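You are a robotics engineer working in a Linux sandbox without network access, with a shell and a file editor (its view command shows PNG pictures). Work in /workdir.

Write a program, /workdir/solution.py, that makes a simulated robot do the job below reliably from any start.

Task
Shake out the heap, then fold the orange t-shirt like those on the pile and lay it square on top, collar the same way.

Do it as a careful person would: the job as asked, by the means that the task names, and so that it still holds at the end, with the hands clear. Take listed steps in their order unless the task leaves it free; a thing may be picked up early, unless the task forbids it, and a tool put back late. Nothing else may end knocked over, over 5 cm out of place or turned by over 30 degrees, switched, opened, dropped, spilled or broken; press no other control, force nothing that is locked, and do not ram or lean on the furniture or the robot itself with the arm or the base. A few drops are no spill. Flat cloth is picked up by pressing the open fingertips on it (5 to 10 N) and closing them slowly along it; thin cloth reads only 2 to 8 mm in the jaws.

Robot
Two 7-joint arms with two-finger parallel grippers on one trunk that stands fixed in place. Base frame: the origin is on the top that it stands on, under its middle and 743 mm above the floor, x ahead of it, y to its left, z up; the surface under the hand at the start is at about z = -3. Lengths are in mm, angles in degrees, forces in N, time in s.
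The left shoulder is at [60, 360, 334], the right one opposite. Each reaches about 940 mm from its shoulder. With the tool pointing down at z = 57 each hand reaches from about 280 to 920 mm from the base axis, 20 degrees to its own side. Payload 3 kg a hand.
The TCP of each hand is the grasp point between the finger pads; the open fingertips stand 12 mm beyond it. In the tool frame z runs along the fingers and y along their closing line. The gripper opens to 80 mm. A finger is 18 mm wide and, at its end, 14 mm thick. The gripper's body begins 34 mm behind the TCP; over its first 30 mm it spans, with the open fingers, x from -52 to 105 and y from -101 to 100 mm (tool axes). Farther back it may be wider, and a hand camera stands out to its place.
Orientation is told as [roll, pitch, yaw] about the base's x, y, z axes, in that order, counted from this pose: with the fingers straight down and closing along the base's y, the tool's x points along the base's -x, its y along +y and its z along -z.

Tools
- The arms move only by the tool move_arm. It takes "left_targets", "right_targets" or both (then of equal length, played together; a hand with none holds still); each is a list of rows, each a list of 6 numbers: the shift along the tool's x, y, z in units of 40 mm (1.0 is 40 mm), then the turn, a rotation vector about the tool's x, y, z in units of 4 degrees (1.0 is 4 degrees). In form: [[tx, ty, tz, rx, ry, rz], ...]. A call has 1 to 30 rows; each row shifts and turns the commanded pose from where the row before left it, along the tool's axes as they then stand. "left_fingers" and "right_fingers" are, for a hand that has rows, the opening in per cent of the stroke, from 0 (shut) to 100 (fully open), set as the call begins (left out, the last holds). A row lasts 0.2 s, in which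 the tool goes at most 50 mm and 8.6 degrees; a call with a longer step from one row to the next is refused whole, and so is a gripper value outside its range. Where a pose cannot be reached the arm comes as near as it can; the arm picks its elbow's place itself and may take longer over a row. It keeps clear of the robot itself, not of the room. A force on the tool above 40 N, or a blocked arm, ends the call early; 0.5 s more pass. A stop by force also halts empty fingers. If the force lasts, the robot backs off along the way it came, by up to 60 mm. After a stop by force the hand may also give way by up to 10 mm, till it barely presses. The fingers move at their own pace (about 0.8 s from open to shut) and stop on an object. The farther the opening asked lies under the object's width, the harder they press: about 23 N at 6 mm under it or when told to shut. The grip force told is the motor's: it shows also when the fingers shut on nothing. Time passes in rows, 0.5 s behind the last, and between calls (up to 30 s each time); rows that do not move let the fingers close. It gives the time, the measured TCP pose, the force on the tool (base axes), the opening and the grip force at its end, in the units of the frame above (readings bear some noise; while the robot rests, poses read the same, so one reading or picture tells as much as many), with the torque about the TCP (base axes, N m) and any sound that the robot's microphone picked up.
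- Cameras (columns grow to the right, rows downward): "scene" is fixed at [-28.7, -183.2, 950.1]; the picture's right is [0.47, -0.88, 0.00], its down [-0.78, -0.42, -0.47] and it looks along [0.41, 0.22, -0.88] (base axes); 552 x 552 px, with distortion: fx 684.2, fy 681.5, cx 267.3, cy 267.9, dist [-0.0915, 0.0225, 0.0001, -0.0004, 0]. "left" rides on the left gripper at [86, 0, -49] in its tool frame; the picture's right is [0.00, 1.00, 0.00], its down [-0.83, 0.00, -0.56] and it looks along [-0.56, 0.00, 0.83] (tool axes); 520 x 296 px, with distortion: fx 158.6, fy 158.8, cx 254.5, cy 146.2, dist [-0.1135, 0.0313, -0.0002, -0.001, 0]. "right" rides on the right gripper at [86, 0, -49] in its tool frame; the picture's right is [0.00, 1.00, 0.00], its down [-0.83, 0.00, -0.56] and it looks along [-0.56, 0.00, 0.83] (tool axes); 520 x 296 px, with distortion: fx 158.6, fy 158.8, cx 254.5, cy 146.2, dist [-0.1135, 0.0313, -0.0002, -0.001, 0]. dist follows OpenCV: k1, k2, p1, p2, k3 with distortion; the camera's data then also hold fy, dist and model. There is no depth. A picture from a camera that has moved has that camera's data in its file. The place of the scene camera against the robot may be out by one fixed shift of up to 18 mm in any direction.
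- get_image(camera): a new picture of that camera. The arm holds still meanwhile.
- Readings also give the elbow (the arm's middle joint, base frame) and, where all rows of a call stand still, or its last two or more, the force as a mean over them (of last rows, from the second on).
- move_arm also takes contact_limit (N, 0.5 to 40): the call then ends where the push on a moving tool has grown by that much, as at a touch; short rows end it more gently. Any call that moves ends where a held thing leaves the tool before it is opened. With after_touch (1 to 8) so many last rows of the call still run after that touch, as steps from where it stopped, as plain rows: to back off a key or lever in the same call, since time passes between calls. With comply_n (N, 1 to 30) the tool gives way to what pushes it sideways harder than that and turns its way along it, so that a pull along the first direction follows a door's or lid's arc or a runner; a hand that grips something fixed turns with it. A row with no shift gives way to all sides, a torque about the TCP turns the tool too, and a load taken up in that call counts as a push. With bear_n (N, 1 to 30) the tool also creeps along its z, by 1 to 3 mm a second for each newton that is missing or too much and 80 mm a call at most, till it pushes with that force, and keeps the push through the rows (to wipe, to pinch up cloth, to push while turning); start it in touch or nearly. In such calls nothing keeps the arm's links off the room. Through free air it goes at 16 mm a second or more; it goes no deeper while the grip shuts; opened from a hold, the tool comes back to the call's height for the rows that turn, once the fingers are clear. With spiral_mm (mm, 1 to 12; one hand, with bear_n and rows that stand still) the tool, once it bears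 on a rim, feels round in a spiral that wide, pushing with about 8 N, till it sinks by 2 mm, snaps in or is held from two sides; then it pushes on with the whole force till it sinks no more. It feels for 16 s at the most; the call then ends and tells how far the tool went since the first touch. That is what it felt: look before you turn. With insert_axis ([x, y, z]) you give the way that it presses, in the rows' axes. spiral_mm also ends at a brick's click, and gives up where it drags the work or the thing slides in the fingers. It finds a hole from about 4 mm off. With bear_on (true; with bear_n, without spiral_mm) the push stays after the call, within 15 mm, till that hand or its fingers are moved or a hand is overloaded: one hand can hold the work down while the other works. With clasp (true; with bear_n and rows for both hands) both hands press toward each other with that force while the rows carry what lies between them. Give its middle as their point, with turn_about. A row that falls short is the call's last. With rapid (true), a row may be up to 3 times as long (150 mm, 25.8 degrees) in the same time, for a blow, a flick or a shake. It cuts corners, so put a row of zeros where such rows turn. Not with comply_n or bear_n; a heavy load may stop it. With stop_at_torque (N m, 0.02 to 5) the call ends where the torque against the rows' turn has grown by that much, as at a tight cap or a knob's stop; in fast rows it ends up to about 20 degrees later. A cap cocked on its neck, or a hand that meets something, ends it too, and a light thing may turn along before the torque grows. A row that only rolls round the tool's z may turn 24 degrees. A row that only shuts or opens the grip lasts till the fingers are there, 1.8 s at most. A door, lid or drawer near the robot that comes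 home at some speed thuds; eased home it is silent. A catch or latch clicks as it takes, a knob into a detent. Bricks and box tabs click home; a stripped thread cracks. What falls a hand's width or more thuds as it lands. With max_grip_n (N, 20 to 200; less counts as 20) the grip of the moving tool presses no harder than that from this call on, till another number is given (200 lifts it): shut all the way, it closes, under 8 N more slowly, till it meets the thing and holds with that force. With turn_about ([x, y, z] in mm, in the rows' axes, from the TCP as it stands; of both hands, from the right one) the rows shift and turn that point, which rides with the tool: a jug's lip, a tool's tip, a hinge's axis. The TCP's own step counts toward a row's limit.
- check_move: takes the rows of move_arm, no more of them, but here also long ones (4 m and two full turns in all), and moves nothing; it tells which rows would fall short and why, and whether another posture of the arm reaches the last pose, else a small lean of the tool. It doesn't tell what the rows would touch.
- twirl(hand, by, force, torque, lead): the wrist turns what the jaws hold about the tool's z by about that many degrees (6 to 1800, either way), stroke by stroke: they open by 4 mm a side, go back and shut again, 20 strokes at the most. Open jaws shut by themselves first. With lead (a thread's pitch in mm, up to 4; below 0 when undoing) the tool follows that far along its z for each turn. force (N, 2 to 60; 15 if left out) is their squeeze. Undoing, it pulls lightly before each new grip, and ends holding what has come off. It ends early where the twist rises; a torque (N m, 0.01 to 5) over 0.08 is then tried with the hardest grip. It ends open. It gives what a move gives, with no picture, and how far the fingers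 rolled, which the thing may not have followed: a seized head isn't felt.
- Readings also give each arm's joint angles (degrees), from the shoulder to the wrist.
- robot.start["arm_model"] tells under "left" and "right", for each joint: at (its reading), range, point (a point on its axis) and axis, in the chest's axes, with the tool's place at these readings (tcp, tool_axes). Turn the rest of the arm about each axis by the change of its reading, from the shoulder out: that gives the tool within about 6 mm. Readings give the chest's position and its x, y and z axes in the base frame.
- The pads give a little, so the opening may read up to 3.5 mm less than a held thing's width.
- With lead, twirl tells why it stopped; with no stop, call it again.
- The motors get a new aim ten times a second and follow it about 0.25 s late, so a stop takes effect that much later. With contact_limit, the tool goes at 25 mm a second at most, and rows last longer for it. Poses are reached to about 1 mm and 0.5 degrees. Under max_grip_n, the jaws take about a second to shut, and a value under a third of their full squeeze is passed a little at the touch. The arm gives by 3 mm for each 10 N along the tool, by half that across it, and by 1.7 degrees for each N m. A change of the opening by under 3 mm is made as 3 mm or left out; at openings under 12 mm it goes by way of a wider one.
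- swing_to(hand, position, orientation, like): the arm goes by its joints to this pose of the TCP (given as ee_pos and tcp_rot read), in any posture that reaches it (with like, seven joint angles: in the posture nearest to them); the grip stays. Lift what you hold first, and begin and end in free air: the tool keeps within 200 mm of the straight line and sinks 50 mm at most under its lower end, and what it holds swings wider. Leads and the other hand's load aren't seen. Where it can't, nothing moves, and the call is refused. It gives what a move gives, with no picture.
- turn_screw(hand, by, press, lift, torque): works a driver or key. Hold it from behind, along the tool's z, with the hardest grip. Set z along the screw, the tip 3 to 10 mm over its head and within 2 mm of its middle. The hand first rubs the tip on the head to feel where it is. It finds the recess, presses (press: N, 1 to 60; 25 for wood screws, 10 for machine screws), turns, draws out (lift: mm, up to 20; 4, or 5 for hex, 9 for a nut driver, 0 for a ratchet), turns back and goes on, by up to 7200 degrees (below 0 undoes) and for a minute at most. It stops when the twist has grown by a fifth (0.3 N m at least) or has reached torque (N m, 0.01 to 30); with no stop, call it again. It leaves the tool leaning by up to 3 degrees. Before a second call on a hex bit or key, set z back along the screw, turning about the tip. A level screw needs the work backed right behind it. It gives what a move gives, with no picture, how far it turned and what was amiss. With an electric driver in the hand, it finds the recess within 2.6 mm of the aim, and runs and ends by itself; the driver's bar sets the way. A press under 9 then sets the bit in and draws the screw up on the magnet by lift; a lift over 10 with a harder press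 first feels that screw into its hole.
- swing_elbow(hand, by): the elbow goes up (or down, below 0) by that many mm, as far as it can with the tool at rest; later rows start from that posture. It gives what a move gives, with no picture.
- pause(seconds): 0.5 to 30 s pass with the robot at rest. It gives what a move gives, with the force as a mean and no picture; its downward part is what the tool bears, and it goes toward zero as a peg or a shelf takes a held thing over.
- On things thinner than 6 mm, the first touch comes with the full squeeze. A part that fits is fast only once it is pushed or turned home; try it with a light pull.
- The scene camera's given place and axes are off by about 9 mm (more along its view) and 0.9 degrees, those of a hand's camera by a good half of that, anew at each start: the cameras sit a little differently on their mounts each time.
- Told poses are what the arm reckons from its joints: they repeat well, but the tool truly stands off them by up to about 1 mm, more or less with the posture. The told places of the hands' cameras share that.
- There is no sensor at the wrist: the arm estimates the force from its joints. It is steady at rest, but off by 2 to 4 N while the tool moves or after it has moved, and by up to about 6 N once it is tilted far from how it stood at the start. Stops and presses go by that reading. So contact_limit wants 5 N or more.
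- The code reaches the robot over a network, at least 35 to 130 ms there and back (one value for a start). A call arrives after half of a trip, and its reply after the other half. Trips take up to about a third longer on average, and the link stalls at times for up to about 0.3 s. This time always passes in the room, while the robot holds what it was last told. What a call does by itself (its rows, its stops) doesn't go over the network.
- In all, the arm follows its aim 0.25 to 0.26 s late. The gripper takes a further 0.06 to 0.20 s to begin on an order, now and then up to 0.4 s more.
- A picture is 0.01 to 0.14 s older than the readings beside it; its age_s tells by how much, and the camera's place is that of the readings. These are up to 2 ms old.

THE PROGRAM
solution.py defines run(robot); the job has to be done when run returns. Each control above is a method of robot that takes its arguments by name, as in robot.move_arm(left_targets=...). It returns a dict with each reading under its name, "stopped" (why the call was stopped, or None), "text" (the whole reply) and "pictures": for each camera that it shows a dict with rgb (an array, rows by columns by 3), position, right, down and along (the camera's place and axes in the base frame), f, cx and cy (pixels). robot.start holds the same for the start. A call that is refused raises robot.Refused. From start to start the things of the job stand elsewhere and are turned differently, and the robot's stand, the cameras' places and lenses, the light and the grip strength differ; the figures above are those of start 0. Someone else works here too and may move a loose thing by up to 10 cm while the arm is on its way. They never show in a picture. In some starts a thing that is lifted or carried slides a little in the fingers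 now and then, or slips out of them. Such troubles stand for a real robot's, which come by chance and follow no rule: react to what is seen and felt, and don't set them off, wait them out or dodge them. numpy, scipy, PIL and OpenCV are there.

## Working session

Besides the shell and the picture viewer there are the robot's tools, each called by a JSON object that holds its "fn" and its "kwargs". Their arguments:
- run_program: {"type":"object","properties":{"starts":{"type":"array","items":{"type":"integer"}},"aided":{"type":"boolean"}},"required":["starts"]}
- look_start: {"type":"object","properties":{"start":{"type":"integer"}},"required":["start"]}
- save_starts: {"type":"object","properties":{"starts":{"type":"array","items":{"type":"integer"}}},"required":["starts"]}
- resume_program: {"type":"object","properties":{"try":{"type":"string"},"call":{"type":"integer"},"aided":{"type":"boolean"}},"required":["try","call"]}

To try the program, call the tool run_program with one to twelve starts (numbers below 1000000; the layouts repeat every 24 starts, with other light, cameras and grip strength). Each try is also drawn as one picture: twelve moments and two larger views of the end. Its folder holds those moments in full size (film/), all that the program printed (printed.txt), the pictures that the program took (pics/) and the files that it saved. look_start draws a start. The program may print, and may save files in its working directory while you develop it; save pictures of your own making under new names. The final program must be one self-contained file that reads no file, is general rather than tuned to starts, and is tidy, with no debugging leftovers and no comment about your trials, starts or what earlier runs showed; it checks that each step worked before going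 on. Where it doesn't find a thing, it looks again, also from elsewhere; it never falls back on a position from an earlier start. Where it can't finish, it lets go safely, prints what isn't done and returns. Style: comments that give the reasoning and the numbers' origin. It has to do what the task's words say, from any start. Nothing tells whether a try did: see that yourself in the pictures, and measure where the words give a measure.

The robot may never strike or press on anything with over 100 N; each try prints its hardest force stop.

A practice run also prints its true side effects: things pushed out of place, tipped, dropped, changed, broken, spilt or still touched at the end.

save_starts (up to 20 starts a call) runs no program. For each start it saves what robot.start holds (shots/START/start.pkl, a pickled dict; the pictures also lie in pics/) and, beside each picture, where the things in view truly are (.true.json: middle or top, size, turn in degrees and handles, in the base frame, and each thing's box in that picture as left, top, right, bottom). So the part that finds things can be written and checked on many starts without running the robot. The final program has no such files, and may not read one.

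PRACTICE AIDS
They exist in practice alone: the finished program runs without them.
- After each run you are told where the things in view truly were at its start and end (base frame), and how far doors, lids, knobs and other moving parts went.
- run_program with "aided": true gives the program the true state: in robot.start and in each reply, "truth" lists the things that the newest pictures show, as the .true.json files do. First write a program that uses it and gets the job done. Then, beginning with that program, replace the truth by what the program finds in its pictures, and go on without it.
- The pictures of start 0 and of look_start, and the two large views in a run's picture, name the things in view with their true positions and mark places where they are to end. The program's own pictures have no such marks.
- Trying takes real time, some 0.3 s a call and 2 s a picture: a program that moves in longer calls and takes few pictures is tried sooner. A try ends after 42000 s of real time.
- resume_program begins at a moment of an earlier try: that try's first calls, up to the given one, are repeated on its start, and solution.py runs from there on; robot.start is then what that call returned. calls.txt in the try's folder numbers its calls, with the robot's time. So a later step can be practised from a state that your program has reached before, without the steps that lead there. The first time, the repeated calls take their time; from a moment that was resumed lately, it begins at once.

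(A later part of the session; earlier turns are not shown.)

```bash
cd /workdir && cat src/50_job.py
```

```text
# ---------------------------------------------------------------- the job

SURVEY = ((430, 250, 450, 34), (350, 180, 450, 60), (540, 330, 400, 15))      # x, |y|, z, pitch
LEVEL = np.array([1, 1, 0, 0, 0, 0])          # keeps the level part of a change of pose
STRIP_PRESSES = ((390, 0), (70, 0))
TO_PACKET = (NECK[0] - 1.5 * PILE_SIZE[0], 0), 180        # from the strip's frame to the packet's
PILE_END = -116                   # where scans show the pile's folded edge
NEAT, SQUARE = 24, 16             # flaw allowed in an outline, and between the edges on the pile


class Job:
    def __init__(self, robot):
        self.robot, self.arms = robot, Arms(robot)
        self.table_z, self.touches = 0.0, []
        self.cameras = self.table = self.room = self.views = self.last_seen = None
        self.route = {}           # the ways from the last pinch on
        self.misses = 0           # pinches in a row that caught nothing
        self.allowance = 0        # grows with each fresh beginning, so that the job comes to an end

    # -------- looking

    def picture(self, hand):
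        return self.robot.get_image(camera=hand)["pictures"][hand]

    def view(self, goals):
        self.arms.travel(goals)
        self.arms.stay(goals, STROKE)
        return [View(self.picture(hand), self.cameras[hand]) for hand in goals]

    def survey(self):
        """Look all round for the table, the pile and the shirt; from elsewhere if one is missed."""
        for ahead, up in ((0, 0), (60, 90), (-50, -50)):
            pictures = {hand: [] for hand in HANDS}
            for x, y, z, pitch in SURVEY:
                self.arms.travel({hand: pose((x + ahead, y * SIDE[hand]), z + up, 0, pitch) for hand in HANDS})
                self.arms.stay(HANDS, STROKE)
                for hand in HANDS:
                    pictures[hand].append(self.picture(hand))
            self.cameras = {hand: HandCamera(pictures[hand]) for hand in HANDS}
            views = [View(picture, self.cameras[hand]) for hand in HANDS for picture in pictures[hand]]
            self.table = find_table(views)
            pile = find_pile(views, self.table, self.table_z)
            if pile := find_print(self.view_closely(pile.origin), self.table_z + PILE_HEIGHT, pile):
                self.room = Room(self.table, pile)
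                if cloth := find_cloth(views[::len(SURVEY)], self.table, self.table_z, pile):
                    self.last_seen = cloth.middle
                    return
        raise Trouble("the shirt or the pile can't be found")

    def view_widely(self, spot):
        """Views from both hands side by side, as nearly over a spot as they get."""
        for share in np.linspace(1, 0.1, 10):
            x, y = (400, 0) + share * (spot + (65, 0) - (400, 0))
            goals = {hand: pose((x, y + 140 * SIDE[hand]), 430, 0, 20)[None] for hand in HANDS}
            if x > 150 and least(clearances(goals)) > 20:
                with contextlib.suppress(Trouble):
                    return self.view(goals)
        raise Trouble("the hands can't get over the table")

    def view_closely(self, spot):
        """The view from one hand's camera straight over a spot, clear of the fingers."""
        options = [{hand: unwound(hand, pose(spot + 68 * heading(yaw), z, yaw, 17))}
                   for z in (280, 380) for yaw in range(0, 360, 30) for hand in HANDS
                   if spot[0] > 60 or SIDE[hand] * spot[1] >= 0]
        for goals in sorted(options, key=lambda goals: -min(least(clearances(goals)), 40))[:8]:
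            with contextlib.suppress(Trouble):
                return self.view(goals)
        raise Trouble("no hand can get over that spot")

    def scan(self, spot):
        """Views from one hand at up to nine places, over the middle and the edges of a packet."""
        ring = np.array([(0, 0), (1, 0), (1, 1), (0, 1), (-1, 1), (-1, 0), (-1, -1), (0, -1), (1, -1)]) * (85, 95)
        options = []
        for hand, yaw, z in itertools.product(HANDS, range(0, 360, 30), (200, 240)):
            if spot[0] > 60 or SIDE[hand] * spot[1] >= 0:
                way = unwound(hand, pose(Frame(spot, yaw).to_base(ring + (68, 0)), z, yaw, 17))
                room = least(clearances({hand: way[:, None]}))
                options.append((np.clip(room, -10, AMPLE).mean() - z / 15, hand, way[room > 10]))
        for _, hand, way in ranked([option for option in options if len(option[2]) > 3], -np.inf)[:6]:
            views = []
            with contextlib.suppress(Trouble):
                self.arms.travel({hand: way[0]})
                for at in way:
                    self.arms.follow({hand: [at, at]}, CALM, STROKE)
                    views.append(View(self.picture(hand), self.cameras[hand]))
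            if len(views) > 3:
                return views
        raise Trouble("no hand can get over that spot")

    def pile_in(self, views):
        return find_print(views, self.table_z + PILE_HEIGHT, self.room.pile)

    def moved_pile(self, views):
        """The pile's new frame, if the views show that someone has moved it."""
        if (pile := self.pile_in(views)) and norm(pile.origin - self.room.pile.origin) > 22:
            return pile

    def locate_pile(self):
        spot = self.room.pile.origin
        if not (pile := self.pile_in(self.view_closely(spot)) or self.pile_in(self.scan(spot))):
            raise Trouble("the pile's top can't be seen")
        log('pile', self.room.pile.offset_of(pile))
        self.room = Room(self.table, pile)

    def look(self, spot):
        """See the whole shirt, which should be about a spot."""
        self.views = []
        for _ in range(3):
            self.views += self.view_widely(spot)
            if self.moved_pile(self.views):
                self.locate_pile()
            cloth = find_cloth(self.views, self.table, self.table_z, self.room.pile)
            if not cloth:
                self.survey()
                spot, self.views = self.last_seen, []
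            elif len(unseen := cloth.cut_off()) > 3:
                spot = unseen.mean(0)
            else:
                break
        if not cloth:
            raise Trouble("the shirt can't be found")
        self.last_seen = cloth.middle
        return cloth

    def see(self, shape, guess):
        """Check that the shirt has a shape, and find its frame."""
        cloth = self.look(guess.to_base(shape.middle))
        frame = shape.fit(cloth, guess)
        log('SEE', guess.offset_of(frame), 'flaw', shape.flaw(cloth, frame))
        if shape is not FLAT and shape.flaw(cloth, frame) > NEAT + 15 + self.allowance:
            raise Trouble("a fold came out untidy")
        return cloth, frame

    def inspect(self, guess):
        """See the packet on the table or the pile; gives it, its frame and its faults."""
        spot = guess.origin
        for _ in range(3):
            self.views, pile = self.scan(spot), self.room.pile
            found = find_packet(self.views, self.table, self.table_z, pile, spot)
            dump(self)
            if found and norm(found[0].middle - spot) < 70:
                break
            spot = (found[0] if found else self.look(self.last_seen)).middle
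        else:
            raise Trouble("the folded shirt can't be found")
        cloth, with_pile = found
        top = self.table_z + np.median(cloth.height[cloth.mask])
        if not (front := find_print(self.views, top, Frame(cloth.middle, guess.angle), 40)):
            raise Trouble("the folded shirt doesn't show its front")
        packet = packet_frame(cloth, front.angle)
        # A pile that a drag has shoved shows beyond the packet's folded edge.
        if misplacement(packet, pile) < 70:
            whole, own = (np.mean([each.edge_from(pile, (0, y), (-1, 0))[0] for y in (-50, 0, 50)]) for each in (with_pile, cloth))
            log('FAR', whole, own)
            if whole < min(own, PILE_END) - 6:
                self.room = Room(self.table, pile.moved((whole - PILE_END, 0)))
        return cloth, packet, faults(cloth, packet, front, self.room.floor(cloth.edge).max())

    # -------- handling cloth

    def approach(self, plan):
        """Bring the hands over the start of a plan; gives its ways at the table's true height."""
        if least(clearances(plan)) < -25 or not all(map(self.room.keeps_off, plan.values())):
            raise Trouble("there is no room for the hands")
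        ways = {hand: raised(way, self.table_z) for hand, way in plan.items()}
        above = {hand: raised(way[:1], 110) for hand, way in ways.items()}
        # Hands that will be close swing in wider apart; one that goes under the other arm comes from the side.
        middle = np.mean(list(above.values()), axis=0)
        apart = {hand: at + 35 * unit((at - middle) * LEVEL) for hand, at in above.items()}
        close = clearances(above)[-1].min() < 70 and least(clearances(apart)) > min(least(clearances(above)), 5)
        for goals in (apart if close else above, {hand: swung_aside(hand, at[0]) for hand, at in above.items()}):
            with contextlib.suppress(Trouble):
                self.arms.travel(goals)
                if goals is not above:
                    self.arms.thread(above, 1, CALM)
                return ways
        raise Trouble("the hands can't get there")

    def get_ready(self, plans, least_score=-150):
        """Bring the hands over the start of the best plan that the arms can carry through."""
        for (score, plan), wanted in itertools.product(ranked(plans, least_score)[:10], (AMPLE / 2, 1.5 * AMPLE)):
            with contextlib.suppress(Trouble):
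                if self.arms.can_follow(ways := self.approach(eased(self.room, lambda _: (plan, []), wanted=wanted)[1])):
                    log('READY', round(score), list(ways), why(self.room, ways))
                    return ways

    def rehearse(self, plans):
        """Like get_ready, but the empty hands first try the high part of each way: no check foretells it all."""
        for score, plan in plans:
            with contextlib.suppress(Trouble):
                ways = self.approach(plan)
                if self.arms.can_follow(part(ways, slice(3))):
                    try:
                        self.arms.thread(part(ways, slice(2, None)), len(ways["left"]) - 4, CALM)
                        in_reach = self.arms.can_follow(part(ways, slice(-2, None)))
                    finally:
                        self.retrace(ways, 3, -3)
                    if in_reach:
                        log('READY', round(score), list(ways), why(self.room, ways))
                        return self.approach(plan)

    def retrace(self, ways, first, last):
        """Go back along the ways to a pose, from where the hands are but from none beyond last."""
        apart = sum(norm(way[:last + 1, :3] - self.arms.pose(hand)[:3]) for hand, way in ways.items())
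        poses = range(max(apart.argmin(), first), first - 1, -1)
        with contextlib.suppress(Trouble):
            self.arms.thread(part(ways, poses), len(poses), CALM)

    def press(self, ways, opening, thickness):
        """Lower the open fingertips at the ways' first poses till they press on the cloth."""
        self.arms.follow({hand: raised(way[0], thickness) for hand, way in ways.items()}, GENTLE, opening)
        self.arms.touch({hand: raised(way[0], self.table_z - 2 - way[0, 2]) for hand, way in ways.items()})
        self.touches += [self.arms.pose(hand)[2] for hand in ways]
        self.table_z = min(min(self.touches) - FINGERTIP - 1, 0)

    def pinch(self, ways, opening, thickness):
        """Close the pressing fingers, drawing a little toward the ways' second poses."""
        arms, self.route = self.arms, dict(ways)
        self.press(ways, opening, thickness)
        goals = {}
        for hand, way in ways.items():
            # After a miss, a hand that stands on a wad presses into it, by 10 N more at most.
            spare = arms.pose(hand)[2] - tip_depth(way[0], opening) - self.room.floor(way[0, :2]) - self.table_z - 1
            goals[hand] = raised(arms.pose(hand), -np.clip(spare, 0, min(2 * self.misses, 3))) + (way[1] - way[0]) * LEVEL / 2
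        try:
            arms.follow(goals, 30, 0, max_grip_n=20)
        except Trouble:       # a finger that chatters on bare wood stops the call, and the hand eases off
            arms.stay(ways, 0)
        before = np.inf
        while 3 < (width := max(map(arms.opening, ways))) < before - 1:       # the jaws may still be closing
            before = width
            arms.stay(ways)
        self.misses = 0 if min(map(arms.opening, ways)) > EMPTY_JAWS else self.misses + 1
        return not self.misses

    def bear(self, ways, speeds, **options):
        """Move with the cloth and check that it is still held."""
        self.arms.follow(ways, speeds, **options)
        if min(map(self.arms.opening, ways)) < EMPTY_JAWS:
            raise Trouble("the cloth slipped from a hand")

    def release(self, ways, opening):
        """Open the fingers on the step to the ways' last poses, and draw them out of the cloth."""
        ways = {hand: along_way(way[-2:], (0.25, 1, 1)) for hand, way in ways.items()}
        for way in ways.values():
            way[:, 2] += tip_depth(way, opening) - FINGERTIP
            way[-1, :3] -= 35 * tool_axes(way[-1])[:, 2]
        self.arms.follow(ways, (20, 60, CALM), opening)

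    def let_go(self):
        """Take whatever hangs from the hands back the way it came, open them and lift them clear."""
        arms, ways = self.arms, self.route
        if any(EMPTY_JAWS < arms.opening(hand) < 20 and arms.pose(hand)[2] > 130 for hand in ways):
            self.retrace(ways, 1, HANGING)
        with contextlib.suppress(Trouble):
            arms.stay(HANDS, STROKE / 2)
        arms.rise(HANDS, 180)

    @contextlib.contextmanager
    def attempt(self, step):
        """If a step goes wrong, let go; the next look shows what has come of it."""
        try:
            yield
        except Trouble as trouble:
            print(f"{step} went wrong: {trouble}")
            self.let_go()

    def stroke(self, ways, opening):
        """Press on the cloth and draw it along under the fingertips."""
        self.press(ways, opening, 26)
        self.arms.follow({hand: raised(way, self.arms.pose(hand)[2] - way[0, 2] - 0.7) for hand, way in ways.items()}, GENTLE)
        self.arms.rise(ways, 150)

    def slide(self, frame, shape, press, later, lead=None):
        """Slide the cloth to where there is room; gives its new frame."""
        ways = self.get_ready(slide_plans(self.room, frame, shape.outline, press, later, lead))
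        if not ways:
            return frame
        self.stroke(ways, STROKE)
        start, end = (Frame(at[:2], at[3]) for at in next(iter(ways.values()))[[0, -1]])
        log('SLID', frame.offset_of(end.moved(*start.offset_of(frame))))
        return end.moved(*start.offset_of(frame))

    def presses(self, cloth, frame, spots):
        return pinch_at(*(frame.to_local(self.room.grip(cloth, at, 56)) for at in frame.to_base(spots)))

    # -------- shaking out

    def stretch(self, ways):
        """Part the hands toward the ways' second poses till the cloth is taut; gives the ways so wide."""
        apart = {hand: unit((ways[hand] - ways[OTHER[hand]]) * LEVEL) for hand in HANDS}
        spare = (ways["left"][1] - ways["left"][0]) @ apart["left"][0]
        while spare > 2:
            spare -= min(spare, 8)
            self.bear({hand: ways[hand][1] - spare * apart[hand][1] for hand in HANDS}, BRISK)
            if -np.mean([self.arms.force(hand) @ apart[hand][1, :3] for hand in HANDS]) > 2.8:
                spare += 6
                break
        return {hand: ways[hand] - max(spare, 0) * apart[hand] for hand in HANDS}

    def shake_and_lay(self, ways, opening):
        if not self.pinch(ways, opening, 12):
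            raise Trouble("a pinch caught no cloth")
        self.bear(part(ways, slice(1, HANGING + 1)), (CALM, *[BRISK] * (HANGING - 1)))
        self.arms.raise_elbows(ways)
        ways = part(ways, slice(HANGING, None))
        ways = part(self.stretch(ways) if len(ways) == 2 else ways, slice(1, None))
        hanging, laid = np.mean([way[[0, -1], :2] for way in ways.values()], axis=0)
        flick = pose(50 * unit(laid - hanging), -30, 0)
        self.bear({hand: [way[0] + k * flick for k in (1, 0, 1, 0, 1, 0, 0, 0)] for hand, way in ways.items()},
                  2 * BRISK, rapid=True)
        self.bear(part(ways, slice(1, -1)), (CALM, BRISK, BRISK, CALM))
        self.release(ways, 22)
        self.arms.rise(ways, 150)
        self.last_seen = 0.45 * hanging + 0.55 * laid

    def choices(self, cloth, lie, held):
        """Lists of plans, each with the fingers' opening, the most promising first."""
        if lie and lie.misfit(cloth) < 22:
            yield plans_by_edge(self.room, cloth, lie, held), 40
        if len(held) == 1 and norm(np.subtract(*cloth.ends())) > 480:
            yield plans_by_ends(self.room, cloth), 50
        tips = sorted(cloth.tips(), key=lambda tip: any(norm(tip - point) < 150 for point in held))
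        for plans in plans_by_tip(self.room, cloth, [*tips, cloth.middle + 1]):
            yield plans, 60

    def smooth(self, cloth, frame):
        """Stroke pleats out, toward where the outline falls short, as long as that helps."""
        before = np.full(len(SPOTS), np.inf)
        for _ in range(7):
            lack = lack_at_spots(cloth, frame)
            need = (lack - SLIGHT_LACK) * (lack < np.minimum(GROSS_LACK, 0.8 * before))
            log('SMOOTH', lack, need.argmax() if need.max() > 0 else None)
            if need[spot := need.argmax()] <= 0:
                break
            before[spot] = lack[spot]
            if ways := self.get_ready(stroke_plans(self.room, cloth, frame, SPOTS[spot], lack[spot]), -30):
                with self.attempt("A stroke"):
                    self.stroke(ways, 24)
                cloth, frame = self.see(FLAT, frame)
        return cloth, frame

    def shake_out(self):
        """Hang, shake and lay the shirt till it lies flat on its front; gives its frame."""
        held, nearly_flat, failures = [], 0, 0
        for _ in range(ROUNDS):
            cloth = self.look(self.last_seen)
            lie = fit_lie(cloth) if cloth.area > 0.5 * FLAT.area else None
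            if cloth.area > NEARLY_FLAT:
                cloth, frame = self.smooth(cloth, FLAT.fit(cloth, lie.frame))
                log('FLAT', cloth.shows_print(), 'flaw', FLAT.flaw(cloth, frame), side_fold_merits(self.room, frame.place))
                if (FLAT.flaw(cloth, frame) < NEAT + 4 * nearly_flat and not cloth.shows_print()
                        and side_fold_merits(self.room, frame.place).max() > -20 - 8 * nearly_flat):
                    return frame
                lie, nearly_flat = fit_lie(cloth), nearly_flat + 1
            if lie: log('LIE', lie.numbers, lie.misfit(cloth), cloth.area, cloth.shows_print())
            for plans, opening in itertools.islice(self.choices(cloth, lie, held), failures // 2, None):
                log('PLANS', opening, np.sort([p[0] for p in plans])[::-1][:6])
                if ways := self.get_ready(plans):
                    break
            else:
                raise Trouble("the shirt lies out of reach")
            held, failures = [], failures + 1
            with self.attempt("A shake"):
                self.shake_and_lay(ways, opening)
                held, failures = [way[-1, :2] for way in ways.values()], 0
        raise Trouble("the shirt would not lie flat")

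    # -------- folding

    def fold(self, shape, frame, holds_for, bite, presses, lead=None):
        """Make one fold, first sliding the shirt if the arms lack room; gives its frame."""
        slides = misses = 0
        while slides + misses < 5:
            cloth, frame = self.see(shape, frame)
            holds = holds_for(cloth, frame, bite + 6 * misses)
            holds[0, :, 5] /= 1 + 2 * misses      # after a miss, the hand bites deeper and stands straighter
            plans = [(self.room.margin(ways), ways) for ways in self.room.manned(in_places(holds, frame.place))]
            log('FOLD', frame.place, self.room.holding(holds, frame.place), why(self.room, max(plans, key=lambda p: p[0])[1]))
            roomy = self.room.holding(holds[::2], frame.place) > -14 - 8 * slides and misses < 2 + slides
            if not (ways := roomy and self.get_ready(plans, -50)):
                frame = self.slide(frame, shape, self.presses(cloth, frame, presses),
                                   functools.partial(self.room.holding, holds[::2]), lead)
                slides += 1
            elif self.pinch(ways, bite + 6 * misses + BESIDE, 8):
                with self.attempt("A fold"):
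                    self.bear(part(ways, slice(1, -1)), CALM)
                    self.release(ways, 18)
                self.arms.rise(ways, 150)
                return frame
            else:
                self.let_go()
                misses += 1
        raise Trouble("a fold could not be made")

    def turn_like_pile(self, frame):
        """Turn the strip if the packet couldn't be carried as it would lie. It has room for both hands yet."""
        def later(places):
            askew = abs(wrap(places[:, 2] + 180 - self.room.pile.angle))
            return np.minimum(self.room.holding(end_fold(cloth, frame, END_BITE)[::2], places), 0) - askew / 2

        for _ in range(2):
            cloth, frame = self.see(STRIP, frame)
            packet = frame.moved(*TO_PACKET)
            if abs(wrap(packet.angle - self.room.pile.angle)) < 30 or carry_plans(self.room, packet, AMPLE / 2, -20):
                break
            frame = self.slide(frame, STRIP, self.presses(cloth, frame, STRIP_PRESSES), later)
        return frame

    def fold_up(self, frame):
        """Fold both sides in and the collar's half over them; gives the packet's frame."""
        first = (1, -1)[side_fold_merits(self.room, frame.place).argmax()]
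        for shape, side, far_edge in ((FLAT, first, HEM[1]), (ONE_SIDE_IN[first], -first, CREASE)):
            y = side * (57 - far_edge)
            frame = self.fold(shape, frame, functools.partial(side_fold, side), SIDE_BITE,
                              ((380, y), (60, y)), np.array([0, -side]))
        return self.fold(STRIP, self.turn_like_pile(frame), end_fold, END_BITE, STRIP_PRESSES).moved(*TO_PACKET)

    # -------- stacking

    def carry(self, packet, least_score):
        """Carry the packet to the pile with both hands; gives its new frame, or None if they can't."""
        for more_room in (0, 20, 40):
            plans = carry_plans(self.room, packet, AMPLE / 2 + more_room, least_score - 3 * more_room)
            if (ways := self.rehearse(plans)) or not plans:
                break
        if not ways:
            return None
        if not self.pinch(ways, END_BITE + BESIDE, 20):
            raise Trouble("a pinch caught no cloth")
        self.bear(part(ways, slice(1, 4)), CALM)
        self.arms.thread(part(ways, slice(4, None)), OVER_PILE - 3, CALM)
        if pile := self.moved_pile([View(self.picture(hand), self.cameras[hand]) for hand in HANDS]):
            moved, self.room = pile.moved(*self.room.pile.offset_of(Frame((0, 0), 0))), Room(self.table, pile)
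            ways = {hand: in_places(way, np.append(moved.origin, wrap(moved.angle))) for hand, way in ways.items()}
        self.arms.thread(part(ways, slice(OVER_PILE + 1, None)), 2, GENTLE)
        self.route = {}           # most of the packet lies by now; if a hand falls short, the rest is dropped
        with self.attempt("Laying the folded shirt"):
            self.arms.thread(part(ways, slice(-3, None)), 2, GENTLE)
            self.release(ways, 32)
        self.retrace(ways, 4, -4)       # the arms may be wound round the mast
        touching, halfway = np.mean([way[-5:-3, :2] for way in ways.values()], axis=0)
        return Frame(halfway, angle_of(touching - halfway)).moved((PILE_SIZE[0] / 2 - LAYING[1, 0], 0))

    def pull(self, plans):
        """Pull at the packet with one hand; gives where it should then be, or None if no plan can be done."""
        if not (ways := self.get_ready(plans)):
            return None
        if not self.pinch(ways, END_BITE + BESIDE, 20):
            raise Trouble("a pinch caught no cloth")
        self.arms.follow(part(ways, slice(1, -1)), GENTLE)
        self.release(ways, 32)
        self.arms.rise(ways, 150)
        return self.room.pile

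    def drag(self, packet):
        return self.pull(drag_plans(self.room, packet))

    def line_up(self, packet, to_drag, wanted):
        """Slide the packet before the pile's collar, or else turn it like the pile where both hands reach."""
        before = self.room.before_pile

        def later(places):
            if to_drag:
                return AMPLE - norm(before.to_local(in_places(PACKET.outline, places)) - PACKET.outline).mean(-1) / 2
            reach = np.minimum(self.room.holding(pinch_at(*folded_edge((85, -85), 10)), places), wanted)
            return reach - wanted - 20 - abs(wrap(places[:, 2] - before.angle)) / 3

        return self.slide(packet, PACKET, pinch_at((-10, 0), (-10, 0)), later)

    def bring_nearer(self, packet, tries):
        """Take the packet a step toward its place; gives its new frame, or None if nothing helps."""
        if self.room.floor(packet.to_base(0.7 * PACKET.edge)).any():
            return self.drag(packet) or self.carry(packet, -15)
        self.locate_pile()
        room = self.room
        to_drag = (tries < 3 and room.lying(PACKET.outline, room.before_pile.place) > 0
                   and ranked(drag_plans(room, room.before_pile), 0))
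        return (self.carry(packet, -22 if to_drag else -40 - 10 * tries) or self.drag(packet)
                or self.line_up(packet, to_drag, tries * AMPLE))

    def insist_on(self, excess):
        log('FAULTS', {k[-12:]: round(v) for k, v in excess.items()})
        if excess[worst := max(excess, key=excess.get)] > self.allowance:
            raise Trouble(f"the folded shirt {worst}")

    def stack(self, guess):
        """Bring the packet onto the pile, and draw the corners of its folded edge out to the pile's."""
        cloth, packet, excess = self.inspect(guess)
        self.insist_on({fault: by - 8 for fault, by in excess.items()})       # it settles as it is carried
        tugs = 0
        for tries in range(1, 9):
            guess = packet
            with self.attempt("Stacking"):
                if misplacement(packet, self.room.pile) > 45:
                    guess = self.bring_nearer(packet, tries)
                else:
                    guess, tugs = tugs < 3 and self.pull(tug_plans(self.room, cloth, packet)), tugs + 1
            if not guess:
                break
            cloth, packet, excess = self.inspect(guess)
            log('STACK', guess.offset_of(packet), self.room.pile.offset_of(packet), misplacement(packet, self.room.pile), [round(v) for v in excess.values()])
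        self.result = cloth, packet
        outline = self.room.pile.to_local(cloth.edge)
        off = abs(np.array([outline.max(0), -outline.min(0)]) - np.divide(PILE_SIZE, 2)).max()
        self.insist_on({**excess, "is not square on the pile": max(off, misplacement(packet, self.room.pile)) - LEEWAY})

    def take_off(self, spot):
        """If any of the shirt lies on the pile, put the shirt down at a spot."""
        for _ in range(3):
            pile = self.room.pile
            found = find_packet(self.scan(pile.origin), self.table, self.table_z, pile, pile.origin)
            if not found or depth_in_box(pile.to_local(found[0].edge), PILE_SIZE).max() < 15:
                return
            plans = [(self.room.margin(ways), ways) for angle in range(0, 180, 30) for ways in self.room.manned(hold(
                abreast(np.array([found[0].middle] * 2), 0, 0), (PILE_HEIGHT + ON_TABLE + 6, IN_GAP["left"][2]), [angle] * 2))]
            with self.attempt("Taking the shirt off the pile"):
                if (ways := self.get_ready(plans)) and self.pinch(ways, 70, 30):
                    self.bear(part(ways, 1), CALM)
                    self.route, self.last_seen = {}, spot
                    self.arms.travel({hand: pose(spot, way[1, 2], 0) for hand, way in ways.items()})
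                    self.arms.follow({hand: pose(spot, 110, 0) for hand in ways}, CALM)
                self.let_go()

    def work(self):
        self.survey()
        heap = self.last_seen
        for self.allowance in ALLOWANCES:
            try:
                return self.stack(self.fold_up(self.shake_out()))
            except Trouble as trouble:
                if self.allowance == ALLOWANCES[-1]:
                    raise
                print(f"Beginning anew: {trouble}")
            self.let_go()
            self.take_off(heap)


ROUNDS, ALLOWANCES = 9, (0,)


def run(robot):
    job = Job(robot)
    try:
        job.work()
        print("The shirt is folded and lies on the pile.")
    except Trouble as trouble:
        job.let_go()
        print(f"Not done: {trouble}")
```

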